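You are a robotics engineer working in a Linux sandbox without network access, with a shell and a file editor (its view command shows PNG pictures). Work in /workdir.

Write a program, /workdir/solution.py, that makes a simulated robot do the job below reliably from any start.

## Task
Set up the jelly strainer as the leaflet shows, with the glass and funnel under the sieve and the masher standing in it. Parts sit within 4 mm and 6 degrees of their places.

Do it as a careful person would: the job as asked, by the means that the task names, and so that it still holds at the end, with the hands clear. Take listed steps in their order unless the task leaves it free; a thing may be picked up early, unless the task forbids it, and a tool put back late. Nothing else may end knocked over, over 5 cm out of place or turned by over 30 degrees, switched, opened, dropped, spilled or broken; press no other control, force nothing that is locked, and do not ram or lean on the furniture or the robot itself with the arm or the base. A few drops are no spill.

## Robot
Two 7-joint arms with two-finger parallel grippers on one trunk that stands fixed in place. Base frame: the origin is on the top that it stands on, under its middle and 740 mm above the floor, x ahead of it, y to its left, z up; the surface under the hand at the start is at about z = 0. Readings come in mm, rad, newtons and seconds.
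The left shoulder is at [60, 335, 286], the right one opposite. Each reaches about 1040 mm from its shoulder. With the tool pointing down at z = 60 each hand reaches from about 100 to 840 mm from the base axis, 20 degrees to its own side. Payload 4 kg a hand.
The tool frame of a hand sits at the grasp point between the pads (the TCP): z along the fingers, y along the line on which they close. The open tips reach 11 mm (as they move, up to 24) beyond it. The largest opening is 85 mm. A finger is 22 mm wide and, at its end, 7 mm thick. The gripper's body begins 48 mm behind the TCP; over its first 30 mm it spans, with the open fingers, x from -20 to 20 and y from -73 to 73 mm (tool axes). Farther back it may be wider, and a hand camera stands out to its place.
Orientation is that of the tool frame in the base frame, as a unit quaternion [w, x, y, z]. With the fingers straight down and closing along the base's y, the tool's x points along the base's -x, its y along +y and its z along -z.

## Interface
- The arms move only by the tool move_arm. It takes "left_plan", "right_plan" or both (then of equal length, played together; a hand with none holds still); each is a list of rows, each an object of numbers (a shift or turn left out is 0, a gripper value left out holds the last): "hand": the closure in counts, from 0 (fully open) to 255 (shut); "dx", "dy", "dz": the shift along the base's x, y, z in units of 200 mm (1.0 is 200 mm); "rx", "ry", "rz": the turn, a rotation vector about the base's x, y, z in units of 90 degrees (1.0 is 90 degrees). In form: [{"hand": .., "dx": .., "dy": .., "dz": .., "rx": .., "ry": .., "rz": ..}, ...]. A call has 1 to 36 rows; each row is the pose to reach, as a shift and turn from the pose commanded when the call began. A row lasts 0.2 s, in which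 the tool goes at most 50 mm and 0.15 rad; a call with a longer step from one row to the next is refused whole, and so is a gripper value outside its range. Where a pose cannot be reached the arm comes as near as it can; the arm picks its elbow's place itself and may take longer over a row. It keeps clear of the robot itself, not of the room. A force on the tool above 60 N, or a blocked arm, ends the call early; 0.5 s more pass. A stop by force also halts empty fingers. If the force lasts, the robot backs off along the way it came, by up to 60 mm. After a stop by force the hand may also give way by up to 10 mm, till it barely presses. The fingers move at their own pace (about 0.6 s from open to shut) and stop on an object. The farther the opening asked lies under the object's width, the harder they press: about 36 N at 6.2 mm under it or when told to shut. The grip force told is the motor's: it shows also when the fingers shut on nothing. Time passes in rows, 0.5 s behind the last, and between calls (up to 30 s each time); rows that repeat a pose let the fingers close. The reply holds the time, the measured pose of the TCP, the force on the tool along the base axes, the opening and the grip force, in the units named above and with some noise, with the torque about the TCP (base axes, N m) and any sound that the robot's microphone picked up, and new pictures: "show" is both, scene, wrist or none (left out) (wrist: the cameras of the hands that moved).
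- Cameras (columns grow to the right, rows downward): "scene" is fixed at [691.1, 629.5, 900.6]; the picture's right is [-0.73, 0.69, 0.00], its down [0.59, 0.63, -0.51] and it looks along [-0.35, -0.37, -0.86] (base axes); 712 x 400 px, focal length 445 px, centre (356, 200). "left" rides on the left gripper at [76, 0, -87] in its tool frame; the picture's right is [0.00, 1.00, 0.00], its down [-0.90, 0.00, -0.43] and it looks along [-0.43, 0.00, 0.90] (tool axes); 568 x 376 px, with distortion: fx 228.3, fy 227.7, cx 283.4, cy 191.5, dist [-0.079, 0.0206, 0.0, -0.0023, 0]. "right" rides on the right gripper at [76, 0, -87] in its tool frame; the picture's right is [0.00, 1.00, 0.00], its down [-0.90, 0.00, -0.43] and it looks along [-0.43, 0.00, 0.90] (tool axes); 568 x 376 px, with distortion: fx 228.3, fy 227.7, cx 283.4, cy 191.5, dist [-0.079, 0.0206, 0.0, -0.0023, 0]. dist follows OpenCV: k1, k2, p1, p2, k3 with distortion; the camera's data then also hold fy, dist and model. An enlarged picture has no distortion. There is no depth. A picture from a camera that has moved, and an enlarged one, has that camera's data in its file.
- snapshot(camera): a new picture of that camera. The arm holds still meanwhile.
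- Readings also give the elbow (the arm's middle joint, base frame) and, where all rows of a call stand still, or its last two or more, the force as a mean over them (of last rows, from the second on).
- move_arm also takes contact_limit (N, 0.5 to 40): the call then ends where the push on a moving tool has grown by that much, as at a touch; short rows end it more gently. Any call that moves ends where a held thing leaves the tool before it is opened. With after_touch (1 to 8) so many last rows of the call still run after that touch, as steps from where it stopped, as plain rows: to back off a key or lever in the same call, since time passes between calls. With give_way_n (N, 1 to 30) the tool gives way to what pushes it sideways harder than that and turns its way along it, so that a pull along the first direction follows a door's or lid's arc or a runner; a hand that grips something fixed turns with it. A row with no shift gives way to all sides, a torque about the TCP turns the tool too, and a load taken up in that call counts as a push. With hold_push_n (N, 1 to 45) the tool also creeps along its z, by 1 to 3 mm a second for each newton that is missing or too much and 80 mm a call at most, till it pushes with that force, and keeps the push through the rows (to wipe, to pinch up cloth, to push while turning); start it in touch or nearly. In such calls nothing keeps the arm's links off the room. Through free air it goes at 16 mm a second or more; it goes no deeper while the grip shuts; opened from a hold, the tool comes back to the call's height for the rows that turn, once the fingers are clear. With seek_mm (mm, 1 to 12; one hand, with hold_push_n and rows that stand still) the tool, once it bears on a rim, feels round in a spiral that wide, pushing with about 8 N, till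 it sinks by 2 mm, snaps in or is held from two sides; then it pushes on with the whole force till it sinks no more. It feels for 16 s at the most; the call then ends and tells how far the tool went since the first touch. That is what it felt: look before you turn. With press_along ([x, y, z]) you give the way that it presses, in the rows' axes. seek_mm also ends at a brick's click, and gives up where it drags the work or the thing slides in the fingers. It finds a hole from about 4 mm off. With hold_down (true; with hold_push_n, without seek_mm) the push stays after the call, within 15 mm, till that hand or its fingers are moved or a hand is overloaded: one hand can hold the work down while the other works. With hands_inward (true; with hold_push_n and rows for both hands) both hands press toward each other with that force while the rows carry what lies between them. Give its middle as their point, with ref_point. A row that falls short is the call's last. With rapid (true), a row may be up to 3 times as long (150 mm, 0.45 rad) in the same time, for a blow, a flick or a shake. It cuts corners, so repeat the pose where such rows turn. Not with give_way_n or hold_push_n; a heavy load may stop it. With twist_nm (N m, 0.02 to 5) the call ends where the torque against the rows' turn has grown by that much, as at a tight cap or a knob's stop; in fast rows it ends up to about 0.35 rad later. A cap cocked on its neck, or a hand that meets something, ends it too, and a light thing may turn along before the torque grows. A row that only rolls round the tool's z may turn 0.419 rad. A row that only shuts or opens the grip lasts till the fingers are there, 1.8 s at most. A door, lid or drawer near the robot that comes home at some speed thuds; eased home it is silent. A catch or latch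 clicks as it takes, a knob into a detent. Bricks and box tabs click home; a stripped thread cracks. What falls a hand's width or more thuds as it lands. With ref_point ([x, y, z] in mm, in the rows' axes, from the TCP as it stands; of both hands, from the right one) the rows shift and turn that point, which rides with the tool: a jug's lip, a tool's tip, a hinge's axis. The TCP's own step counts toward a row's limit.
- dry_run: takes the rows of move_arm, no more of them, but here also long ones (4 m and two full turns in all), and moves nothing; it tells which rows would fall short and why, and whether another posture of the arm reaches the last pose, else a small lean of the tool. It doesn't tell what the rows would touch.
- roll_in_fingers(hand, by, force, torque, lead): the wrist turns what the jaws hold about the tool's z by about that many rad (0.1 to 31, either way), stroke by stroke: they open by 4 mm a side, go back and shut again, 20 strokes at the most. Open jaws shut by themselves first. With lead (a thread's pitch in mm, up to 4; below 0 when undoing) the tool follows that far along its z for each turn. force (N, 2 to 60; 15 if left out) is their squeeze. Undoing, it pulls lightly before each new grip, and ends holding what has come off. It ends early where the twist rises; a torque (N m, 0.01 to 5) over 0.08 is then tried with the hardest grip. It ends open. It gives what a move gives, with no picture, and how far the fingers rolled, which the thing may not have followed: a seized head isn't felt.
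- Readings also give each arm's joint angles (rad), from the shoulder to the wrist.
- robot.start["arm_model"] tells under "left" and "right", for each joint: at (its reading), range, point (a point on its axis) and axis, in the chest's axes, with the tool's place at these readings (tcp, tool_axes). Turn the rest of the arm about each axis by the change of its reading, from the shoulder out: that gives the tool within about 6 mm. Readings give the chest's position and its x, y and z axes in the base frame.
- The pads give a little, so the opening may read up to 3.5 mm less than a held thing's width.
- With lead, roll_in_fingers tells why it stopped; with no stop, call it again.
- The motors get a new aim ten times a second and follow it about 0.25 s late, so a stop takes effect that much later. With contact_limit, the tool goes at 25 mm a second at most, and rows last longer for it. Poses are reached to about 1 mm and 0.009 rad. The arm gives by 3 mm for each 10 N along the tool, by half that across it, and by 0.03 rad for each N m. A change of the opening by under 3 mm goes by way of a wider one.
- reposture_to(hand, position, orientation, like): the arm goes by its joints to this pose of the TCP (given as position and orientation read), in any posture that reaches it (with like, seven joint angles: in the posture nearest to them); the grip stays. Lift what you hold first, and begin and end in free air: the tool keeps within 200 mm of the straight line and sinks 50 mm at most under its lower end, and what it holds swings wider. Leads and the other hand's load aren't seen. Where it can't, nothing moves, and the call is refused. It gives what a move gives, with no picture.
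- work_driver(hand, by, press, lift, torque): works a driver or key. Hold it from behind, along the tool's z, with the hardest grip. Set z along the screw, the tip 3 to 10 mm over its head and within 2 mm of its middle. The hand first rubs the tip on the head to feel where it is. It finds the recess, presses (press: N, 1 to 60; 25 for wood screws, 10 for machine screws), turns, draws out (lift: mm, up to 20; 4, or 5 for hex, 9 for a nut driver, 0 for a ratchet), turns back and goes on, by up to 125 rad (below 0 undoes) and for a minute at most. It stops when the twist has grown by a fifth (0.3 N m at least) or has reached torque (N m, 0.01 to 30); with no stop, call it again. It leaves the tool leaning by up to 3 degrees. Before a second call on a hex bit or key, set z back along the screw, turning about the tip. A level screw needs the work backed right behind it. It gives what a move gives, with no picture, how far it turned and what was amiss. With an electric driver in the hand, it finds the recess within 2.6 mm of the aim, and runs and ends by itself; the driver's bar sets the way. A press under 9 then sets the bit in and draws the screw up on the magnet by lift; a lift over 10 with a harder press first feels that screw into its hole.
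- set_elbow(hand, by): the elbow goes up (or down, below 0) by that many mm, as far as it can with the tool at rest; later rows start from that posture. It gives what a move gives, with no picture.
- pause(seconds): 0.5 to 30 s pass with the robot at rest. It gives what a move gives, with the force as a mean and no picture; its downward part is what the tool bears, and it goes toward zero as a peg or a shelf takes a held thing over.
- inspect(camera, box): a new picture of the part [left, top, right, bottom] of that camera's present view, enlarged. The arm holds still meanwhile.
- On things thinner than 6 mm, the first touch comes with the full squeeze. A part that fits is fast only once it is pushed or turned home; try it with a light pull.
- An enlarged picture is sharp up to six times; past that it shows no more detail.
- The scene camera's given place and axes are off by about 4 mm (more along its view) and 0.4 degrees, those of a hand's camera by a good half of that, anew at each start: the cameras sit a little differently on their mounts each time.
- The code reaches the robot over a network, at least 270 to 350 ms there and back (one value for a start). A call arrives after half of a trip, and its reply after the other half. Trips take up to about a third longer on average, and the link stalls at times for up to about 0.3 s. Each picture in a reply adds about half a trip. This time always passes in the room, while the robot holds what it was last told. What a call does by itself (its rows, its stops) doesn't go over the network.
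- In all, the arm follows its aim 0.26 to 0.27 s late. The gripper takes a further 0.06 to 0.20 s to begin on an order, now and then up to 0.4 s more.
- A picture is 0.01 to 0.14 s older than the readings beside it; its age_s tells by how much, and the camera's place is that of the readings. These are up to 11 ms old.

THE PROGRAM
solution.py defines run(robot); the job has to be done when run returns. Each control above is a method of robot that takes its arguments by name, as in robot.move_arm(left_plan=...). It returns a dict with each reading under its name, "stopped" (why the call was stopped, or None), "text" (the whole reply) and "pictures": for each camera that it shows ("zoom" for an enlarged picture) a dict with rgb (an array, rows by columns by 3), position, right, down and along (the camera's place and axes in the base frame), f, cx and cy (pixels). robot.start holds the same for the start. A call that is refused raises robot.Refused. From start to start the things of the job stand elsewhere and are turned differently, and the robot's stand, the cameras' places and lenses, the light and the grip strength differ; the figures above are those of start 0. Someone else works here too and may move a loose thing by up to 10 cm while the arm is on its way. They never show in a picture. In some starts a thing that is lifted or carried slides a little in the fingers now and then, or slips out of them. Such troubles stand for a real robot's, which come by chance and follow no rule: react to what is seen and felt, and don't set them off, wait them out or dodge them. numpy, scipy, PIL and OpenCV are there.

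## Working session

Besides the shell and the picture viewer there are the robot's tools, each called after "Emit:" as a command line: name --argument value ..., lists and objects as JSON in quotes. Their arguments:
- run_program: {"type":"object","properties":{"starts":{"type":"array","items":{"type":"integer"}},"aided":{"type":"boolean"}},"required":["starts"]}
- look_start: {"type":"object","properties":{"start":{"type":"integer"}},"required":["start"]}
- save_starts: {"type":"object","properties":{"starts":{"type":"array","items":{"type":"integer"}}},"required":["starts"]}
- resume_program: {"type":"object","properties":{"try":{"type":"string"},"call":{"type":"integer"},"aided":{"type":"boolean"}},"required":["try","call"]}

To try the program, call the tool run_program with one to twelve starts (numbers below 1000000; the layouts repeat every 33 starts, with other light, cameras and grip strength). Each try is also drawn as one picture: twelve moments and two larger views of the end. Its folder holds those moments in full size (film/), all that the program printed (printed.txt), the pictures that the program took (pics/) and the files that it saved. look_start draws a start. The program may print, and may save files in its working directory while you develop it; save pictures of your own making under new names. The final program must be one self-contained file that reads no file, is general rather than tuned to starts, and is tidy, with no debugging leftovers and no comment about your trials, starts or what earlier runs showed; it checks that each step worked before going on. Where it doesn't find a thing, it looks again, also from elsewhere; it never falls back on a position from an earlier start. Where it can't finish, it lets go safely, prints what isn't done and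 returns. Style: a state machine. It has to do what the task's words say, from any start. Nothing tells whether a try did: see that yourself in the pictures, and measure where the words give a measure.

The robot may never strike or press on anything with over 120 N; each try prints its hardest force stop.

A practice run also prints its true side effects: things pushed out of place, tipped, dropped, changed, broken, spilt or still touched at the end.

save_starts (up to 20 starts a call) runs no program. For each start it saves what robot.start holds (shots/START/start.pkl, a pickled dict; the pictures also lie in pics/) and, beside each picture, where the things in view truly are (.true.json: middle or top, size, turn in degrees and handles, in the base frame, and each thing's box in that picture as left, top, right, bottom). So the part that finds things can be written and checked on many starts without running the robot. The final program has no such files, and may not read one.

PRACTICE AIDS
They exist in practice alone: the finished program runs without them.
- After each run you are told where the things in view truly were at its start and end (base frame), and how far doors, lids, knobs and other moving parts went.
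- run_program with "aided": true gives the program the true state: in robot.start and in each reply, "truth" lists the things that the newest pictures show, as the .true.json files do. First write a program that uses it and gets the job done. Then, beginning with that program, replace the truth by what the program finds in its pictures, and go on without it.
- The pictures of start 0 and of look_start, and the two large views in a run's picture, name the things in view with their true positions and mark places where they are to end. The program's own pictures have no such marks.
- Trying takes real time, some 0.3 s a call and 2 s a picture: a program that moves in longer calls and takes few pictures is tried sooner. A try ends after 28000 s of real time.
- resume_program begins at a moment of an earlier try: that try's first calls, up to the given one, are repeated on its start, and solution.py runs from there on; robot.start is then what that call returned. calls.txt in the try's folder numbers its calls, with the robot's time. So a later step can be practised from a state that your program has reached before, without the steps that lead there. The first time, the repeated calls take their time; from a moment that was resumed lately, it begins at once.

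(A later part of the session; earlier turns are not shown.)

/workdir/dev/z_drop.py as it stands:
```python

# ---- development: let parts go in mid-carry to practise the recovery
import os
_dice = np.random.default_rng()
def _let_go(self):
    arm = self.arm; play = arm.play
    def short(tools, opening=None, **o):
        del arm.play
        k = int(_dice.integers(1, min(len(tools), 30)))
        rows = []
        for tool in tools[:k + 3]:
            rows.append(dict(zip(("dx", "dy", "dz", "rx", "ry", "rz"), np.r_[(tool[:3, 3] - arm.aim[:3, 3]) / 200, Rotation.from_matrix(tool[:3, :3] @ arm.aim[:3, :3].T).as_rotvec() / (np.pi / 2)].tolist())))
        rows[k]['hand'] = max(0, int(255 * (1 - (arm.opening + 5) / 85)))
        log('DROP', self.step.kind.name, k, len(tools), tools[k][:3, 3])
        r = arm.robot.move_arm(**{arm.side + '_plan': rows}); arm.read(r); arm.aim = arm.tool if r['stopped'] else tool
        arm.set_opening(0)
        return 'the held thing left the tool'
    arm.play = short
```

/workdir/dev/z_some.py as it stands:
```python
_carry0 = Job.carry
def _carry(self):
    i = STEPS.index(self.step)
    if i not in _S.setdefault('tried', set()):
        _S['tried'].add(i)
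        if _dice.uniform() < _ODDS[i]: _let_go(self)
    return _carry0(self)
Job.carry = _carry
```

```bash
cd /workdir; ls; ls dev src; wc -l src/*; ls -d runs/* 2>/dev/null | tail -5; cat dev/build.sh dev/around.sh
```

```text
dev
pics
runs
shots
solution.py
src
start0
v
dev:
around.sh
brief.sh
build.sh
c1.py
c2.py
cam4r.npy
common.py
ds.py
ed.py
f1.py
f2.py
f3.py
fall1.py
fe.py
g1.py
g2.py
g3.py
h1.py
h2.py
h3.py
h4.py
ik0.py
lib0.py
m1.py
m2.py
m3.py
m4.py
meas.py
mk10.py
mk2.py
mk3.py
mk4.py
mk5.py
mk6.py
mk7.py
mk8.py
mk9.py
mock.py
mockfall.py
p2.py
p3.py
p4.py
pan.py
prof.py
show.py
sol.py
story.py
summ.py
survey_run.py
tools.py
w1.py
w2.py
w3.py
z_debug.py
z_drop.py
z_explore.py
z_some.py

src:
a_head.py
b_view.py
c_motion.py
d_shapes.py
e_fit.py
f_find.py
g_bench.py
h_plan.py
i_job.py
   94 src/a_head.py
   87 src/b_view.py
  334 src/c_motion.py
  188 src/d_shapes.py
  147 src/e_fit.py
  143 src/f_find.py
  253 src/g_bench.py
  148 src/h_plan.py
  371 src/i_job.py
 1765 total
runs/024_start105
runs/024_start107
runs/024_start109
runs/024_start111
runs/024_start112
cd /workdir/src; cat [a-y]_*.py > ../dev/sol.py
if [ "$1" = dev ]; then cat ../dev/sol.py ../dev/z_debug.py > ../solution.py; fi
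if [ "$1" = final ]; then cp ../dev/sol.py ../solution.py; fi
if [ "$1" = explore ]; then cat ../dev/sol.py ../dev/z_debug.py ../dev/z_drop.py ../dev/z_explore.py > ../solution.py; fi
if [ "$1" = drop ]; then (cat ../dev/sol.py ../dev/z_debug.py ../dev/z_drop.py ../dev/z_some.py; echo "_ODDS = $2") > ../solution.py; fi
# usage: around.sh run start pattern before after [width]
grep -B$4 -A$5 -m${7:-1} -E "$3" /workdir/runs/$(printf %03d $1)_start$2/log.txt | sed -E "${Q:-s/ q \[[^]]*\]//}; s/ +/ /g; s/stopped in row ([0-9]+) \((left|right) hand\): /r\1 /; s/; the commanded pose is now the measured one//; s/the force on the tool changed by as much as was asked/TOUCH/; s/cpu [0-9]+//; s/\{.contact_limit.: ([0-9]+)\}/cl\1/; s/,//g" | cut -c1-${6:-150}
```

```bash
cd /workdir; cat src/a_head.py src/b_view.py src/c_motion.py
```

```text
"""Sets up the jelly strainer in the leaflet's order: glass, funnel, legs, hoop, sieve, masher.

Parts are found by colour and measured by fitting their outlines to enlarged hand-camera
pictures. Every move is tried first on a model of the arms. Lengths are in mm, angles in rad.
A tool pose is (x, y, z, yaw, pitch, roll); all angles 0 is fingers down, camera looking ahead.
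A part's pose is a 4 x 4 frame whose origin is the middle of its underside.
"""
from collections import defaultdict
from contextlib import suppress
from dataclasses import dataclass
from enum import Enum, auto
from functools import cached_property
from itertools import islice, product

import cv2
import numpy as np
from scipy.ndimage import grey_dilation
from scipy.optimize import least_squares
from scipy.spatial.transform import Rotation

UP = np.array([0.0, 0.0, 1.0])
FINGERS_DOWN = np.diag([-1.0, 1.0, -1.0])
DEG = np.pi / 180


class Setback(Exception):
    """A step did not go as it should."""


class Lost(Setback):
    """A thing is not where it was last seen."""


# ---------------------------------------------------------------- geometry

def unit(v):
    return v / np.maximum(np.linalg.norm(v, axis=-1, keepdims=True), 1e-9)


def wrap(angle, period=2 * np.pi):
    return (angle + period / 2) % period - period / 2


def heading(angle):
    angle = np.asarray(angle, float)
    return np.stack([np.cos(angle), np.sin(angle), np.zeros_like(angle)], -1)


def frame(origin=(0, 0, 0), axes=np.eye(3)):
    result = np.eye(4)
    result[:3, :3], result[:3, 3] = axes, origin
    return result


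def upright(x, y, z=0.0, yaw=0.0):
    return frame((x, y, z), Rotation.from_rotvec(UP * yaw).as_matrix())


def place(pose, points):
    return np.asarray(points, float) @ pose[:3, :3].T + pose[:3, 3]


def yaw_of(pose):
    return np.arctan2(pose[1, 0] - pose[0, 1], pose[0, 0] + pose[1, 1])


def lean_of(pose):
    return np.arccos(np.clip(pose[2, 2], -1, 1))


def toppled(pose):
    return lean_of(pose) > 25 * DEG


def gap(a, b):
    """The level distance between the origins of two frames."""
    return np.linalg.norm(a[:2, 3] - b[:2, 3])


def tool_axes(poses):
    return Rotation.from_euler("ZYX", poses[..., 3:]).as_matrix() @ FINGERS_DOWN


def tool_frame(pose):
    return frame(pose[:3], tool_axes(np.asarray(pose, float)))


def tool_pose(tool):
    return np.r_[tool[:3, 3], Rotation.from_matrix(tool[:3, :3] @ FINGERS_DOWN).as_euler("ZYX")]


def raised(pose, by):
    return pose + np.array([0, 0, by, 0, 0, 0.0])


# ---------------------------------------------------------------- pictures

def camera_frame(picture):
    axes = np.stack([picture["right"], picture["down"], picture["along"]], 1)
    return frame(picture["position"], Rotation.from_matrix(axes).as_matrix())


def table_grid(xs, ys):
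    return np.stack(np.meshgrid(xs, ys, [0.0], indexing="ij"), -1)[:, :, 0]


def corners(xs, ys, zs):
    return np.array([(x, y, z) for x in xs for y in ys for z in zs], float)


def gripper_hulls(opening):
    """Convex pieces, in the tool frame, that cover what a hand's camera sees of its gripper."""
    tip, half = tip_reach(opening), opening / 2
    knuckle = corners((-14, 15), (half, half + 27), (tip - 60, tip - 36))
    finger = [corners((-11.3, 11.3), (half - 0.3, half + 7.8), (tip - 38, tip + 0.5)),
              np.r_[corners((-8, 8), (half + 10,), (tip - 3,)),
                    corners((-9, 9), (half + 5, half + 17), (tip - 38,))],
              np.r_[knuckle, corners((-20, 20), (half / 4 + 4, 70), (-78, -62))]]
    palm = corners((-20, 38), (-42, 42), (-86, -70))
    return finger + [piece * (1, -1, 1) for piece in finger] + [palm]


class View:
    """A picture with the frame of its camera and, from a hand, that of the tool."""

    def __init__(self, picture, camera, tool=None, opening=None):
        self.picture, self.camera, self.tool, self.opening = picture, camera, tool, opening

    def project(self, points):
        local = (np.asarray(points, float) - self.camera[:3, 3]) @ self.camera[:3, :3]
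        depth = np.maximum(local[..., 2], 1.0)
        x, y = np.clip(local[..., 0] / depth, -3, 3), np.clip(local[..., 1] / depth, -3, 3)
        lens = self.picture
        if "dist" in lens:
            k1, k2, p1, p2, k3 = lens["dist"]
            r2 = x * x + y * y
            gain = 1 + r2 * (k1 + r2 * (k2 + r2 * k3))
            x, y = (x * gain + 2 * p1 * x * y + p2 * (r2 + 2 * x * x),
                    y * gain + 2 * p2 * x * y + p1 * (r2 + 2 * y * y))
        return np.stack([lens["cx"] + lens["f"] * x, lens["cy"] + lens.get("fy", lens["f"]) * y], -1)

    @cached_property
    def unhidden(self):
        """1 where the picture shows the room, 0 at its border and on the camera's own gripper."""
        mask = np.zeros(self.picture["rgb"].shape[:2], np.float32)
        mask[3:-3, 3:-3] = 1
        for hull in gripper_hulls(self.opening) if self.opening is not None else []:
            pixels = self.project(place(self.tool, hull)).round().astype(np.int32)
            cv2.fillConvexPoly(mask, cv2.convexHull(pixels), 0)
        return cv2.erode(mask, np.ones((5, 5), np.uint8))

    @cached_property
    def smooth(self):
        return cv2.GaussianBlur(self.picture["rgb"].astype(np.float32), (0, 0), 0.7) + 12

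    @cached_property
    def glare(self):
        """For each colour channel: 1 where it is too bright to show anything."""
        return np.float32(cv2.blur(self.picture["rgb"], (5, 5)) > 243)

    @cached_property
    def colour(self):
        """Logarithmic redness, blueness and brightness: light and colour cast only shift them."""
        red, green, blue = np.log(self.smooth).transpose(2, 0, 1)
        return np.dstack([red - green, blue - green, (red + green + blue) / 3])

    @staticmethod
    def sample(image, pixels):
        """The image's values at a two-dimensional array of pixels."""
        pixels = np.clip(pixels, -9, 9999).astype(np.float32)
        return cv2.remap(image, pixels[..., 0], pixels[..., 1], cv2.INTER_LINEAR,
                         borderMode=cv2.BORDER_REPLICATE)

    @cached_property
    def table_colour(self):
        """The commonest colour of the table top in front of the robot."""
        pixels = self.project(table_grid(np.arange(0, 560, 8), np.arange(-400, 560, 8)))
        colours = self.sample(self.colour, pixels)[self.sample(self.unhidden, pixels) > 0.5]
        likeness = np.linalg.norm(colours[::20, None, :2] - colours[::4, :2], axis=-1) < 0.04
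        return np.median(colours[::4][likeness[likeness.sum(1).argmax()]], axis=0)


# ---------------------------------------------------------------- obstacles

class Rod:
    """A capsule round a line segment."""

    def __init__(self, start, end, radius):
        self.start, self.radius = np.array(start, float), radius
        self.span = np.array(end, float) - self.start

    def distance(self, points):
        offset = points - self.start
        share = np.clip(offset @ self.span / max(self.span @ self.span, 1e-6), 0, 1)
        return np.linalg.norm(offset - share[..., None] * self.span, axis=-1) - self.radius


class Slab:
    """A box of the given half sizes, grown sideways by a radius: also a cylinder."""

    def __init__(self, pose, height, half=(0, 0), radius=0.0):
        self.inverse, self.height, self.half, self.radius = np.linalg.inv(pose), height, half, radius

    def distance(self, points):
        local = place(self.inverse, points)
        side = np.linalg.norm(np.maximum(abs(local[..., :2]) - self.half, 0), axis=-1) - self.radius
        over = abs(local[..., 2] - self.height / 2) - self.height / 2
        return np.hypot(np.maximum(side, 0), np.maximum(over, 0))


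def clearance(obstacles, centres, radii):
    """The least distance from each set of balls to the obstacles."""
    least = np.full(centres.shape[:-2], 1000.0)
    for obstacle in obstacles:
        least = np.minimum(least, (obstacle.distance(centres) - radii).min(-1))
    return least


MAST = [Slab(frame(), 80, radius=48), Slab(upright(-22, 0), 108, half=(100, 33)),
        Rod((0, 0, 100), (-190, 0, 650), 25), Rod((-190, 0, 650), (-130, 0, 830), 75)]


# ---------------------------------------------------------------- the arms

FULL_OPENING = 85.0
UPPER_ARM, FOREARM, WRIST_TO_TCP = 420.8, 314.4, 309.5


def tip_reach(opening):
    """How far the finger tips stand beyond the TCP."""
    return np.sqrt(57.0 ** 2 - (opening / 2 - 5.3) ** 2) - 32.5


def hand_balls(opening):
    """Balls (x, y, z, radius) in the tool frame that cover fingers, camera and wrist."""
    tip, half = tip_reach(opening), opening / 2
    balls = [(0, 0, -105, 44), (0, 0, -150, 46), (0, 0, -200, 48), (0, 0, -250, 52),
             (82, 0, -99, 32), (50, 0, -125, 25)]
    for side in (-1, 1):
        balls += [(x, side * (half + 4), tip - 7, 7) for x in (-5, 5)]
        balls += [(0, side * (half + 6), tip - 24, 12), (0, side * (half + 12), tip - 45, 19),
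                  (0, side * (half / 2 + 29), -62, 25), (0, side * 42, -90, 24),
                  (55, side * 22, -165, 30)]
    return np.array(balls, float)


def load_balls(kind, held):
    return np.c_[place(held, kind.skin), np.full(len(kind.skin), 3.0)]


class Chain:
    """The kinematics of one arm, for many postures at once."""

    def __init__(self, model, chest):
        self.zero, self.limits = np.array(model["at"]), np.array(model["range"])
        self.points, self.tcp = place(chest, model["point"]), place(chest, model["tcp"])
        self.axes = unit(np.array(model["axis"]) @ chest[:3, :3].T)
        self.tool = Rotation.from_matrix(chest[:3, :3] @ np.array(model["tool_axes"]).T).as_matrix()
        self.shoulder = np.r_[self.points[0, :2], self.points[1, 2]]
        self.sense = np.sign(self.axes[0, 2])
        self.skew = np.cross(np.eye(3), self.axes[:, None])

    def forward(self, joints):
        """The TCP, the tool's axes, and each joint's point and axis."""
        turn, shift = np.tile(np.eye(3), (len(joints), 1, 1)), np.zeros((len(joints), 3))
        points, axes = [], []
        for point, axis, skew, angle in zip(self.points, self.axes, self.skew, (joints - self.zero).T):
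            points.append(turn @ point + shift)
            axes.append(turn @ axis)
            angle = angle[:, None, None]
            turn = turn @ (np.eye(3) + np.sin(angle) * skew + (1 - np.cos(angle)) * (skew @ skew))
            shift = points[-1] - turn @ point
        return turn @ self.tcp + shift, turn @ self.tool, np.stack(points, 1), np.stack(axes, 1)

    def converge(self, joints, poses, rounds):
        """Least joint steps to the poses, as the robot takes them, and the slack left there."""
        goal = tool_axes(poses)
        for _ in range(rounds):
            tcp, tool, points, axes = self.forward(joints)
            error = np.c_[(poses[:, :3] - tcp) / 1000,
                          Rotation.from_matrix(goal @ tool.transpose(0, 2, 1)).as_rotvec()]
            slope = np.concatenate([np.cross(axes, tcp[:, None] - points) / 1000, axes], -1)
            normal = slope.transpose(0, 2, 1) @ slope + 2e-5 * np.eye(6)
            step = (slope @ np.linalg.solve(normal, error[..., None]))[..., 0]
            size = abs(step).max(1)
            joints = joints + step / np.maximum(size / 0.6, 1)[:, None]
        room = np.minimum(joints - self.limits[:, 0], self.limits[:, 1] - joints)
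        room[:, [0, 2, 4, 6]] = (room[:, [0, 2, 4, 6]] + 0.05) / 3
        nimble = np.hypot(np.sin(joints[:, 1]), 0.6 * np.cos(joints[:, 2])) / 3 - 0.01
        slack = np.min([room.min(1), (joints[:, 3] - 0.3) / 2, nimble], axis=0)
        return joints, np.where(size < 0.05, slack, -1.0)

    def bearing(self, poses):
        return np.arctan2(poses[..., 1] - self.shoulder[1], poses[..., 0] - self.shoulder[0])

    def unwound(self, poses, twist=0.0):
        """The poses with their yaw counted so that the wrist's twist is nearest to the given one."""
        poses = np.array(poses, float)
        middle = self.bearing(poses) + np.pi + twist
        poses[..., 3] = middle + wrap(poses[..., 3] - middle)
        return poses

    def posture(self, poses):
        """Joint angles with the elbow upright, and their slack."""
        wrist = poses[:, :3] - WRIST_TO_TCP * tool_axes(poses)[:, :, 2]
        bearing, offset = self.bearing(wrist), wrist - self.shoulder
        far = np.clip(np.linalg.norm(offset, axis=1), 200, 730)
        elbow = np.arccos((far ** 2 - UPPER_ARM ** 2 - FOREARM ** 2) / (2 * UPPER_ARM * FOREARM))
        lift = np.arccos(unit(offset)[:, 2]) - np.arcsin(FOREARM * np.sin(elbow) / far)
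        bend = np.pi - lift - elbow + poses[:, 4] * np.cos(poses[:, 3] - bearing)
        none = np.zeros(len(poses))
        seed = np.c_[self.sense * bearing, lift, none, elbow, none, np.maximum(bend, 0.2),
                     self.sense * wrap(poses[:, 3] - bearing - np.pi)]
        return self.converge(seed, poses, 9)

    def follow(self, joints, paths):
        """The postures along each path of poses, and their slack."""
        joints, postures, slacks = np.tile(joints, (len(paths), 1)), [], []
        for poses in paths.transpose(1, 0, 2):
            joints, slack = self.converge(joints, poses, 3)
            postures.append(joints)
            slacks.append(slack)
        return np.stack(postures, 1), np.stack(slacks, 1)

    def column(self):
        foot = self.shoulder * [1, 1, 0]
        return [Rod(foot, foot + 150 * UP, 53), Rod(self.shoulder - 60 * UP, self.shoulder, 68)]

    def rods(self, joints):
        """The whole arm as an obstacle."""
        tcp, tool, points, _ = (value[0] for value in self.forward(joints[None]))
        hand = frame(tcp, tool)
        return self.column() + [
            Rod(points[1], points[3], 68), Rod(points[3], points[5], 62), Rod(points[5], tcp, 55),
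            Rod(*place(hand, [(0, -45, -60), (0, 45, -60)]), 35),
            Rod(*place(hand, [(75, 0, -99), (55, 0, -165)]), 48)]

    def room(self, joints, balls, obstacles):
        """The clearance of the arm and of balls that ride on the tool, for each posture."""
        tcp, tool, points, _ = self.forward(joints.reshape(-1, 7))
        carried = tcp[:, None] + balls[:, :3] @ tool.transpose(0, 2, 1)
        limbs = np.concatenate([np.linspace(points[:, 1], points[:, 3], 5, axis=1)[:, 2:4],
                                np.linspace(points[:, 3], points[:, 5], 5, axis=1)], 1)
        least = np.minimum(clearance(obstacles + self.column(), carried, balls[:, 3]),
                           clearance(obstacles, limbs, 62))
        upper, offset = unit(points[:, 3] - points[:, 1])[:, None], carried - points[:, None, 1]
        along = np.clip((offset * upper).sum(-1, keepdims=True), 0, UPPER_ARM)
        own = np.linalg.norm(offset - along * upper, axis=-1) - balls[:, 3] - 50
        over_table = 2 * (carried[..., 2] - balls[:, 3] - 5)[:, balls[:, 3] > 20]
        return np.min([least, own.min(1), over_table.min(1)], axis=0).reshape(joints.shape[:-1])

    def strain(self, poses, rises, balls, obstacles):
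        """How awkward each pose is at the worst of these heights over it; infinite if it won't do."""
        joints, slack = self.posture(np.concatenate([raised(poses, rise) for rise in rises]))
        room, reached = np.zeros(len(slack)), slack > 0.035
        if reached.any():
            room[reached] = self.room(joints[reached], balls, obstacles)
        cost = 2000 * np.maximum(0.16 - slack, 0) + 6 * np.maximum(30 - room, 0)
        return np.where(room > 3, cost, np.inf).reshape(len(rises), -1).max(0)

    def routes(self, start, goal, floor):
        """Ways up, across and down at several heights: straight, arched, or bowed round the column."""
        share = np.linspace(0, 1, 25)[1:, None]
        hump, ends = np.sin(np.pi * share), np.array([start, goal])
        reach, bearing = np.linalg.norm(ends[:, :2] - self.shoulder[:2], axis=1), self.bearing(ends)
        for height, arch, bow in product(floor + np.array([0, 50, 110, 170, 260]), (0, 100), (None, 0, 80, -80)):
            first, last = (raised(end, max(height - end[2], 0)) for end in ends)
            across = first + share * (last - first)
            across[:, :3] += arch * hump * UP
            if bow is not None:
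                radius = reach[0] + share * (reach[1] - reach[0]) + bow * hump
                arc = heading(bearing[0] + share[:, 0] * (bearing[1] - bearing[0]))
                across[:, :2] = (self.shoulder + radius * arc)[:, :2]
            yield np.r_[np.linspace(start, first, 5), across, np.linspace(last, goal, 5)[1:]]

    def route(self, joints, start, goal, balls, obstacles, floor, sink):
        """The best clear way to the goal after which the tool can still sink by so much, or None."""
        start = self.unwound(start, self.sense * joints[6])
        paths = np.array(list(self.routes(start, self.unwound(goal), floor)))
        postures, slack = self.follow(joints, paths)
        room = self.room(postures, balls, obstacles)
        steps = np.linalg.norm(np.diff(paths[..., :3], axis=1), axis=-1)
        cost = (steps.sum(1) + ((steps + 5) * (np.maximum(45 - room[:, 1:], 0) / 14) ** 3).sum(1)
                + 5000 * np.maximum(0.1 - slack.min(1), 0) + 500 * (abs(postures[:, -1, 2]) > 1.5))
        cost[self.converge(postures[:, -1], raised(paths[:, -1], -sink), 4)[1] < 0.03] = np.inf
        at_ends = np.minimum(room[:, 0], np.maximum(room[:, -1], 5)) - 3
        cost += 1e5 * (room.min(1) < np.minimum(at_ends, 8))
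        cost[room.min(1) < np.minimum(at_ends, 2)] = np.inf
        cost[slack.min(1) < np.clip(slack[:, 0] - 0.002, -0.1, 0.012)] = np.inf
        best = cost.argmin()
        return paths[best] if np.isfinite(cost[best]) else None


class Arm:
    """One arm with its gripper and camera."""

    def __init__(self, robot, side):
        start = robot.start
        chest = frame(start["chest position"], np.array(start["chest axes"]).T)
        self.robot, self.side = robot, side
        self.chain = Chain(start["arm_model"][side], chest)
        self.outward = np.sign(self.chain.shoulder[1])
        self.rests = np.array([(*(self.chain.shoulder + 230 * heading(bearing))[:2], 400, np.pi + bearing, 0, 0)
                               for bearing in self.outward * np.array([0, 35, 70, 100, -30]) * DEG])
        self.load = self.held = None  # the kind of part in the fingers, and its frame in the tool's
        self.read(start)
        self.aim = self.tool
        self.lens = start["pictures"][side]
        self.told_mount = np.linalg.inv(self.tool) @ camera_frame(self.lens)
        self.mount, self.calibrated = self.told_mount, False

    def read(self, reply):
        w, x, y, z = reply[f"{self.side}_orientation"]
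        self.tool = frame(reply[f"{self.side}_position"], Rotation.from_quat([x, y, z, w]).as_matrix())
        self.joints = np.array(reply[f"{self.side}_joint angles"])
        self.opening = reply[f"{self.side}_gripper_width"]
        self.force = np.array(reply.get(f"{self.side}_mean force", reply[f"{self.side}_contact_force"]))

    @property
    def pose(self):
        return tool_pose(self.tool)

    def balls(self):
        balls = hand_balls(self.opening)
        return np.r_[balls, load_balls(self.load, self.held)] if self.load else balls

    def play(self, tools, opening=None, **options):
        """Runs through tool frames, one to a row. Returns why it ended early, or None."""
        for first in range(0, len(tools), 36):
            rows = []
            for tool in tools[first:first + 36]:
                shift = (tool[:3, 3] - self.aim[:3, 3]) / 200
                turn = Rotation.from_matrix(tool[:3, :3] @ self.aim[:3, :3].T).as_rotvec() / (np.pi / 2)
                rows.append(dict(zip(("dx", "dy", "dz", "rx", "ry", "rz"), np.r_[shift, turn].tolist())))
            if opening is not None:
                rows[0]["hand"] = int(np.clip(round(255 * (1 - opening / FULL_OPENING)), 0, 255))
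            reply = self.robot.move_arm(**{f"{self.side}_plan": rows}, **options)
            self.read(reply)
            short = "out of reach" in reply["text"] or np.linalg.norm((tool - self.tool)[:3, 3]) > 25
            trouble = reply["stopped"] or (f"the {self.side} hand fell short" if short else None)
            self.aim = self.tool if trouble else tool
            if trouble:
                return trouble
        return None

    def glide(self, poses, pace=45.0, **options):
        """Moves smoothly through the poses at up to pace mm a row."""
        poses = np.vstack([tool_pose(self.aim), poses])
        poses[:, 3] = np.unwrap(poses[:, 3])
        steps = np.diff(poses, axis=0)
        rows = np.maximum(np.linalg.norm(steps[:, :3], axis=1) / pace, abs(steps[:, 3:]).sum(1) / 0.14)
        marks = np.r_[0, np.cumsum(rows + 1e-9)]
        speeds = np.r_[0.5, np.ones(int(marks[-1])), 0.5]
        moments = np.cumsum(speeds) * marks[-1] / speeds.sum()
        samples = np.stack([np.interp(moments, marks, column) for column in poses.T], 1)
        return self.play([tool_frame(pose) for pose in samples], **options)

    def shift(self, change, **options):
        """Changes the commanded pose by so much."""
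        return self.glide([tool_pose(self.aim) + np.r_[change, np.zeros(6 - len(change))]], **options)

    def settle(self, pose):
        """Corrects the commanded pose until the measured one is the wanted one."""
        for _ in range(3):
            error = pose - self.pose
            error[3:] = wrap(error[3:])
            if np.linalg.norm(error * [1, 1, 0.5, 40, 40, 40]) < 0.75:
                break
            trouble = self.shift(error, pace=4, contact_limit=6)
            if trouble:
                raise Setback(trouble)

    def set_opening(self, opening):
        return self.play([self.aim] * 2, opening)

    def rest(self):
        """Lets the arm come to rest, and reads it."""
        self.read(self.robot.pause(seconds=0.5))

    def raise_elbow(self, balls, obstacles):
        """Brings a leaning elbow upright, if there is room for it."""
        joints, slack = self.chain.posture(self.pose[None])
        now, upright_elbow = self.chain.forward(np.r_[self.joints[None], joints])[2][:, 3]
        leaning = np.linalg.norm(upright_elbow - now) > 70 and upright_elbow[2] > now[2] + 2
        if leaning and abs(self.joints[2]) < 1.5 and slack[0] > 0 and self.chain.room(joints, balls, obstacles)[0] > 10:
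            self.read(self.robot.set_elbow(hand=self.side, by=float(upright_elbow[2] - now[2] + 5)))

    def swing(self, goals, balls, obstacles):
        """Goes by the joints into the plainest posture at the first goal for which there is room."""
        for goal, joints, slack in zip(goals, *self.chain.posture(goals)):
            if abs(joints - self.joints).max() < 0.3:
                return
            if slack > 0 and self.chain.room(np.linspace(self.joints, joints, 30), balls, obstacles).min() > 25:
                x, y, z, w = Rotation.from_matrix(tool_axes(goal)).as_quat().tolist()
                self.read(self.robot.reposture_to(hand=self.side, position=goal[:3].tolist(),
                                                  orientation=[w, x, y, z], like=joints.tolist()))
                self.aim = self.tool
                return

    def view(self, picture):
        tool = camera_frame(picture) @ np.linalg.inv(self.told_mount)
        return View(picture, tool @ self.mount, tool, self.opening)

    def look(self, points=None):
        """A new picture: the whole view, or enlarged on the given points."""
        if points is None:
            return self.view(self.robot.snapshot(camera=self.side)["pictures"][self.side])
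        size = np.array(self.lens["rgb"].shape[1::-1])
        pixels = View(self.lens, self.tool @ self.mount).project(points)
        low, high = np.clip(pixels.min(0), 0, size - 60), np.clip(pixels.max(0), 60, size)
        half = np.maximum(high - low, 60) / 2
        middle = np.clip((low + high) / 2, half, size - half)
        box = [int(edge) for edge in np.r_[middle - half, middle + half]]
        return self.view(self.robot.inspect(camera=self.side, box=box)["pictures"]["zoom"])
```

```bash
cd /workdir; cat src/d_shapes.py src/e_fit.py
```

```text
# ---------------------------------------------------------------- shapes

class Lathe:
    """A round solid. Its profile of (radius, height) runs outward, up and back inward."""

    def __init__(self, profile, at=(0, 0, 0)):
        self.at = np.array(at, float)
        self.r, self.z = np.array(profile, float).T
        self.dr, self.dz = np.diff(self.r), np.diff(self.z)
        self.dz[self.dz == 0] = 1e-3

    def shifted(self, by):
        return Lathe(np.c_[self.r, self.z], self.at + by)

    def outline(self, eye, spacing):
        """Points on the contours and sharp rims that face the eye, with their directions."""
        eye = eye - self.at
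        far, bearing = np.hypot(*eye[:2]) + 1e-6, np.arctan2(eye[1], eye[0])
        limit = self.r[:-1] * self.dz + self.dr * (eye[2] - self.z[:-1])
        sharp = abs(wrap(np.diff(np.arctan2(self.dz, self.dr)))) > 42 * DEG
        points, directions = [np.zeros((0, 3))], [np.zeros((0, 3))]
        for i in range(1, len(self.dr)):
            count = int(np.clip(2 * np.pi * self.r[i] / spacing, 12, 72))
            angles = np.linspace(0, 2 * np.pi, count, endpoint=False)
            lower, upper = (self.dz[j] * far * np.cos(angles) > limit[j] for j in (i - 1, i))
            angles = bearing + angles[lower | upper if sharp[i - 1] else lower != upper]
            points.append(self.r[i] * heading(angles) + self.z[i] * UP)
            directions.append(heading(angles + np.pi / 2))
        for i in np.flatnonzero(abs(limit) < abs(self.dz) * far):
            for angle in bearing + np.array([-1, 1]) * np.arccos(limit[i] / (self.dz[i] * far)):
                start = self.r[i] * heading(angle) + self.z[i] * UP
                line = along_line(start, self.dr[i] * heading(angle) + self.dz[i] * UP, eye, spacing)
                points.append(line[0])
                directions.append(line[1])
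        return np.concatenate(points) + self.at, np.concatenate(directions)

    def hides(self, points, eye):
        start, ray = (points - self.at)[..., None], unit(eye - points)[..., None]
        level, climb = self.r[:-1] * self.dz + self.dr * (start[:, 2] - self.z[:-1]), self.dr * ray[:, 2]
        a = self.dz ** 2 * (ray[:, :2] ** 2).sum(1) - climb ** 2 + 1e-12
        b = self.dz ** 2 * (ray[:, :2] * start[:, :2]).sum(1) - climb * level
        c = self.dz ** 2 * (start[:, :2] ** 2).sum(1) - level ** 2
        root = np.sqrt(np.maximum(b * b - a * c, 0))
        distance = np.array([root - b, -root - b]) / a
        share = (start[:, 2] + distance * ray[:, 2] - self.z[:-1]) / self.dz
        crossed = (root > 1e-3 * self.dz ** 2) & (distance > 1) & (share > 0) & (share < 1)
        return crossed.any((0, 2))


class Brick:
    """A box between two corners."""

    def __init__(self, low, high):
        self.bounds = np.sort(np.array([low, high], float), axis=0)

    def outline(self, eye, spacing):
        facing, lines = np.array([eye < self.bounds[0], eye > self.bounds[1]]), []
        for along, a, b in ((0, 1, 2), (1, 2, 0), (2, 0, 1)):
            for i, j in ((0, 0), (0, 1), (1, 0), (1, 1)):
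                if facing[i, a] or facing[j, b]:
                    start = self.bounds[0].copy()
                    start[[a, b]] = self.bounds[i, a], self.bounds[j, b]
                    span = np.eye(3)[along] * (self.bounds[1] - self.bounds[0])
                    lines.append(along_line(start, span, eye, spacing))
        return tuple(np.concatenate(column) for column in zip(*lines))

    def hides(self, points, eye):
        distances = (self.bounds[:, None] - points) / (unit(eye - points) + 1e-12)
        return np.maximum(distances.min(0).max(1), 0) + 1 < distances.max(0).min(1)


class Wires:
    """Straight edges, each given by its two ends."""

    def __init__(self, ends):
        self.ends = np.array(ends, float)

    def outline(self, eye, spacing):
        lines = [along_line(start, end - start, eye, spacing / 2) for start, end in self.ends]
        return tuple(np.concatenate(column) for column in zip(*lines))

    def hides(self, points, eye):
        return np.zeros(len(points), bool)


def along_line(start, span, eye, spacing):
    count = int(np.clip(np.linalg.norm(np.cross(span, unit(eye - start - span / 2))) / spacing + 0.5, 0, 30))
    return start + (np.arange(count)[:, None] + 0.5) / max(count, 1) * span, np.tile(unit(span), (count, 1))


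def ring(radius, height, count=12):
    return radius * heading(np.arange(count) * 2 * np.pi / count) + height * UP


@dataclass(frozen=True, eq=False, repr=False)
class Kind:
    """What one kind of thing looks like."""
    name: str
    pieces: list        # its solids
    radius: float
    height: float
    tint: str           # its colour, as a key of TINTS
    body: np.ndarray    # points that show that colour
    around: np.ndarray  # points that do not
    period: float = 0   # the turn after which it looks the same; 0 if it is round
    lying: float = 0    # the lean at which it rests on its side; 0 if it does not

    @property
    def middle(self):
        return self.height / 2 * UP

    def hull(self, margin=0.0):
        return np.r_[ring(self.radius + margin, -margin / 2), ring(self.radius + margin, self.height + margin / 2)]

    @cached_property
    def skin(self):
        """Points all over a thing that is made of round solids."""
        rings = [piece.at + ring(r, z, 4 * int(r / 16 + 1)) for piece in self.pieces
                 for r0, z0, dr, dz in zip(piece.r, piece.z, piece.dr, piece.dz) if dz > 0.1
                 for r, z in np.linspace((r0, z0), (r0 + dr, z0 + dz), int(dz / 20) + 2)]
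        return np.unique(np.concatenate(rings).round(1), axis=0)

    def resting(self, lean):
        """Its pose on the table at this lean, with its middle over the origin."""
        pose = frame(axes=Rotation.from_rotvec((0, lean, 0)).as_matrix()) @ frame(-self.middle)
        return frame(-place(pose, self.skin)[:, 2].min() * UP) @ pose

    def on_its_side(self):
        """Points that show its colour when it lies on its side, and points that do not."""
        pose, steps = self.resting(self.lying), np.arange(-126, 127, 14)
        grid = table_grid(steps, steps).reshape(-1, 3) + place(pose, self.middle)
        apart = np.linalg.norm(grid[:, None, :2] - place(pose, self.skin)[:, :2], axis=-1).min(1)
        core = self.middle + (self.skin[::len(self.skin) // 60 * 2 + 1] - self.middle) * (0.5, 0.5, 0.85)
        return place(pose, core), grid[(apart > 16) & (apart < 30)]


TRIPOD = ring(70, 0, 3)
BLOCK_HOLES = np.array([(-50, 0, 8), (0, 0, 8), (50, 0, 8)], float)
FOOT_PLATE, SOCKET_TOP, LEG_SHOULDER = 13.0, 47.0, 178.0
FUNNEL_LEDGE, SIEVE_FLANGE, SIEVE_FLOOR = 14.0, 69.0, 3.8

FOOT = Kind(
    "foot",
    [Lathe([(0, 0), (86, 0), (86, 10), (0, 10)])]
    + [Lathe([(11.5, 13), (11.5, SOCKET_TOP), (6, SOCKET_TOP), (6, 13)], at) for at in TRIPOD],
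    86, 47, "blue", np.r_[ring(20, 10, 6), ring(50, 10), ring(76, 10)], ring(105, 0), 120 * DEG)
HOOP = Kind(
    "hoop",
    [Lathe([(52, 0), (56, 0), (56, 16), (49, 16), (49, 0), (52, 0)])]
    + [Lathe([(11, 0), (11, 10), (4.6, 10), (4.6, 0)], at) for at in TRIPOD],
    81, 16, "blue", ring(52.5, 15, 24), np.r_[ring(25, 0), ring(95, 0, 6)], 120 * DEG)
FUNNEL = Kind(
    "funnel",
    [Lathe([(19, 0), (21, 0), (21, 14), (27, 14), (40, 36), (40, 46), (37, 46), (37, 36), (18.2, 15),
            (17.5, 0), (19, 0)])],
    40, 46, "red", np.r_[ring(33, 46), ring(22, 46, 6)], ring(70, 25), lying=62 * DEG)
GLASS = Kind(
    "glass",
    [Lathe([(0, 0), (26, 0), (28, 4), (28, 62), (25.5, 71), (25.5, 78), (22.5, 78), (22.5, 70), (25, 4)])],
    28, 78, "white", np.r_[ring(19, 15, 6), ring(20, 42, 6), ring(21, 72, 8)], ring(62, 39), lying=90 * DEG)
SIEVE = Kind(
    "sieve",
    [Lathe([(0, 0), (25, 0), (44, 52), (48, 69), (55, 69), (55, 72), (48, 72), (48, 84), (45, 84), (45, 69),
            (41.5, 52), (22.3, 3.5), (0, 3.5)])],
    55, 84, "grey", np.r_[ring(39, 84), ring(20, 84, 6)], ring(85, 50), lying=67 * DEG)
MASHER = Kind(
    "masher",
    [Lathe([(0, 0), (21, 0), (24, 21), (21.5, 38), (11, 59), (11, 96), (15, 106.5), (15, 116), (8, 122),
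            (0, 122)])],
    24, 122, "beech", np.r_[ring(16, 22, 8), ring(5, 60, 3), ring(5, 85, 3), ring(8, 110, 3)], ring(50, 10),
    lying=95 * DEG)
LEG = Kind(
    "leg",
    [Lathe([(0, 0), (4.6, 0), (6, 2), (6, LEG_SHOULDER), (4, LEG_SHOULDER), (4, 191), (1.5, 197),
            (0, 197)])],
    6, 197, "white", np.linspace((0, 0, 5), (0, 0, 175), 18), ring(20, 90), lying=90 * DEG)
BLOCK = Kind(
    "leg block", [Brick((-80, -35, 0), (80, 35, 38))],
    88, 38, "brown", corners((-70, -35, 0, 35, 70), (-25, 0, 25), (38,)),
    np.r_[corners((-60, 0, 60), (-62, 62), (19,)), corners((-105, 105), (-15, 15), (19,))], np.pi)
SHEET = np.array([(-210, -95, 3), (210, -95, 3), (210, 52, 264), (-210, 52, 264)], float)
LEAFLET = Kind(
    "leaflet", [Wires(np.stack([SHEET, np.roll(SHEET, 1, axis=0)], 1))],
    230, 265, "paper", np.linspace(np.linspace((-190, -86, 20), (190, -86, 20), 7),
                                   np.linspace((-190, 38, 240), (190, 38, 240), 7), 4).reshape(-1, 3),
    np.r_[corners((-180, -90, 0, 90, 180), (-120,), (0,)), corners((-240, 240), (-100, -60), (0,))], 2 * np.pi)
QUINCE = Kind("quince", [], 48, 92, "yellow", np.r_[ring(24, 42), ring(8, 60, 3)], ring(75, 42))

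# ---------------------------------------------------------------- fitting shapes to pictures

EDGE_CHANNELS = np.array([[1.5, -1.5, 0], [0, -1.5, 1.5], [1 / 3, 1 / 3, 1 / 3]], np.float32)


def nudged(pose, pivot, change):
    """The pose shifted along and turned about the axes of the pivot frame."""
    move = frame(change[:3], Rotation.from_rotvec(change[3:]).as_matrix())
    return pivot @ move @ np.linalg.inv(pivot) @ pose


def visible_outline(view, pieces, pose, others, step=4.0):
    """The outline's points in sight, about step pixels apart, and their directions."""
    eye = view.camera[:3, 3]
    local_eye = place(np.linalg.inv(pose), eye)
    spacing = step * np.linalg.norm(local_eye) / view.picture["f"]
    points, directions = (np.concatenate(column) for column in
                          zip(*(piece.outline(local_eye, spacing) for piece in pieces)))
    points, directions = place(pose, points), directions @ pose[:3, :3].T
    seen = view.sample(view.unhidden, view.project(points)[None])[0] > 0.5
    for solids, where in [(pieces, pose)] + list(others):
        inverse = np.linalg.inv(where)
        for solid in solids:
            seen &= ~solid.hides(place(inverse, points), place(inverse, eye))
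    return points[seen], directions[seen]


def edges_across(view, points, directions, pivot, reach):
    """For each outline point: how it moves across itself with the pose, and the edges on that line."""
    pixels = view.project(points)
    normals = unit(view.project(points + 0.1 * directions) - pixels)[:, ::-1] * (1, -1)
    axes = pivot[:3, :3].T
    motions = np.concatenate([np.broadcast_to(axes[:, None], (3,) + points.shape),
                              np.cross(axes[:, None], points - pivot[:3, 3])])
    slopes = ((view.project(points + 1e-3 * motions) - pixels) * normals).sum(-1).T / 1e-3
    line = pixels[:, None] + np.arange(-reach - 2, reach + 3)[:, None] * normals[:, None]
    colours = view.sample(view.smooth, line) @ EDGE_CHANNELS.T
    contrast = np.linalg.norm(colours[:, 2:] - colours[:, :-2], axis=-1)
    before, here, after = contrast[:, :-2], contrast[:, 1:-1], contrast[:, 2:]
    peak = (here > before) & (here >= after) & (view.sample(view.unhidden, line)[:, 2:-2] > 0.5)
    nearby = cv2.dilate(here, np.ones((1, 9), np.uint8))
    faint = 0.06 * colours[:, 2:-2, 2] + 1
    strength = peak * here ** 2 / (here ** 2 + faint ** 2) * np.sqrt(here / (nearby + 1e-9))
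    offsets = np.arange(-reach, reach + 1) + peak * 0.5 * (after - before) / (2 * here - before - after + 1e-9)
    return slopes, strength, offsets


@dataclass
class Fit:
    pose: np.ndarray
    match: float = 0.0  # the share of the outline in sight that lies on edges
    points: int = 0


def fit_outline(views, pieces, guess, spread, pivot=None, others=()):
    """The pose near the guess at which the outline lies best on the pictures' edges.

    The spread tells how far off the guess may be, along and about the axes of the pivot.
    """
    pivot, spread = guess if pivot is None else pivot, np.array(spread, float)
    change = np.zeros(6)

    def measure(reach):
        pose, found = nudged(guess, pivot, change * spread), []
        moved_pivot = pivot @ frame((change * spread)[:3])
        for view in views:
            points, directions = visible_outline(view, pieces, pose, others)
            if len(points) >= 8:
                glare = view.sample(view.glare, view.project(points)[None])[0].min(-1)
                found.append((*edges_across(view, points, directions, moved_pivot, reach), glare))
        if not found:
            raise Setback("nothing of it is in sight")
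        slopes, strength, offsets, glare = (np.concatenate(column) for column in zip(*found))
        return slopes * spread, strength, offsets, glare

    dice, reach = np.random.default_rng(0), 70
    trials = dice.uniform(-1.8, 1.8, (300 * np.count_nonzero(spread), 6)) * (spread > 0)
    trials *= np.linspace(0, 1, len(trials))[:, None] ** 0.25
    try:
        for blur in (4.0, 2.0, 1.0):
            slopes, strength, _, _ = measure(reach)
            blur = np.clip(0.15 * (trials @ slopes.T).std(), 0.8, blur)
            field = np.exp(grey_dilation(np.log(strength + 1e-4), mode="nearest",
                                         structure=-0.5 * (np.arange(-10, 11)[None] / blur) ** 2))
            for _ in range(np.count_nonzero(spread) - 1):
                columns = np.clip(((trials - change) @ slopes.T).round().astype(int) + reach, 0, 2 * reach)
                scores = field[np.arange(len(slopes)), columns].mean(1) - 0.006 * (trials ** 2).sum(1)
                elite = trials[np.argsort(-scores)[:len(trials) // 20]]
                a, b, c = elite[dice.integers(len(elite), size=(3, len(trials) - len(elite)))]
                trials = np.r_[elite, a + dice.uniform(0, 0.9, (len(a), 1)) * (b - c)]
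            change = elite[0]
        for width in (2.0, 1.4, 1.0, 1.0):
            slopes, strength, offsets, glare = measure(6)
            weights = strength * np.exp(-0.5 * (offsets / width) ** 2)
            best = np.arange(len(slopes)), weights.argmax(1)
            weighted = slopes.T * weights[best] / 4
            change = change + np.linalg.solve(weighted @ slopes + np.eye(6), weighted @ offsets[best] - change)
    except Setback:
        return Fit(guess)
    return Fit(nudged(guess, pivot, change * spread), np.average(weights[best], weights=1 - 0.8 * glare), len(slopes))


def fit_held(view, kind, guess):
    """The pose of a part in the fingers, where it may have slid down or swung."""
    best = fit_outline([view], kind.pieces, guess, (1, 0.7, 0.5, 0.005, 0.01, 0.01), view.tool)
    bar = best.match + 0.06
    for drop, swing in product((0, 7, 14, 21, 28), (0, 0.2, -0.2)):
        start = frame(-drop * UP) @ nudged(guess, view.tool, np.array([0, 0, 0, 0, swing, 0]))
        fit = fit_outline([view], kind.pieces, start, (3.5, 1, 3, 0.02, 0.07, 0.03), view.tool)
        if fit.match > bar and fit.points > 0.7 * best.points:
            best, bar = fit, fit.match
    return best


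def fit_fallen(views, kind, guess, others=()):
    """The pose of a part that may stand or lie in any way near the guess."""
    def fit(start, shift, swing):
        spread = (shift, shift, shift * (1 + kind.height / 200), swing, swing, kind.period * swing)
        return fit_outline(views, kind.pieces, start, spread, start @ frame(kind.middle), others)

    spot = upright(*place(guess, kind.middle)[:2], 4, yaw_of(guess))
    attitudes = [(lean, turn) for lean in (0, np.pi) for turn in np.arange(0, kind.period or 0.1, 40 * DEG)]
    attitudes += [(kind.lying, turn) for turn in np.arange(12) * 30 * DEG if kind.lying]
    starts = [guess] + [spot @ upright(0, 0, 0, turn) @ kind.resting(lean) for lean, turn in attitudes]
    rough = sorted((fit(start, 7, 0.15) for start in starts), key=lambda one: one.match)
    return max((fit(fit(one.pose, 5, 0.08).pose, 2, 0.03) for one in rough[-4:]), key=lambda one: one.match)


def calibrate(views, mount, guess):
    """The camera's true mount and the foot's pose, from views of the foot from several sides."""
    fits = [fit_outline([view], FOOT.pieces, guess, (4, 4, 3, 0.01, 0.01, 0.03)) for view in views]
    marks = np.r_[TRIPOD + SOCKET_TOP * UP, ring(60, FOOT_PLATE, 3) * (-1, -1, 1)]
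    seen = [view.project(place(fit.pose, marks)) for view, fit in zip(views, fits)]
    spread = np.array([3, 3, 3, 0.006, 0.006, 0.006, 30, 30, 0.3])

    def unpack(values):
        x, y, yaw = (values * spread)[6:]
        return nudged(mount, mount, (values * spread)[:6]), guess @ upright(x, y, 0, yaw)

    def misses(values):
        trial_mount, foot = unpack(values)
        pixels = [View(view.picture, view.tool @ trial_mount).project(place(foot, marks)) for view in views]
        return np.r_[np.ravel(np.subtract(pixels, seen)), 0.5 * values]

    solution = least_squares(misses, np.zeros(9))
    return unpack(solution.x) + (np.sqrt(np.mean(solution.fun ** 2)),)
```

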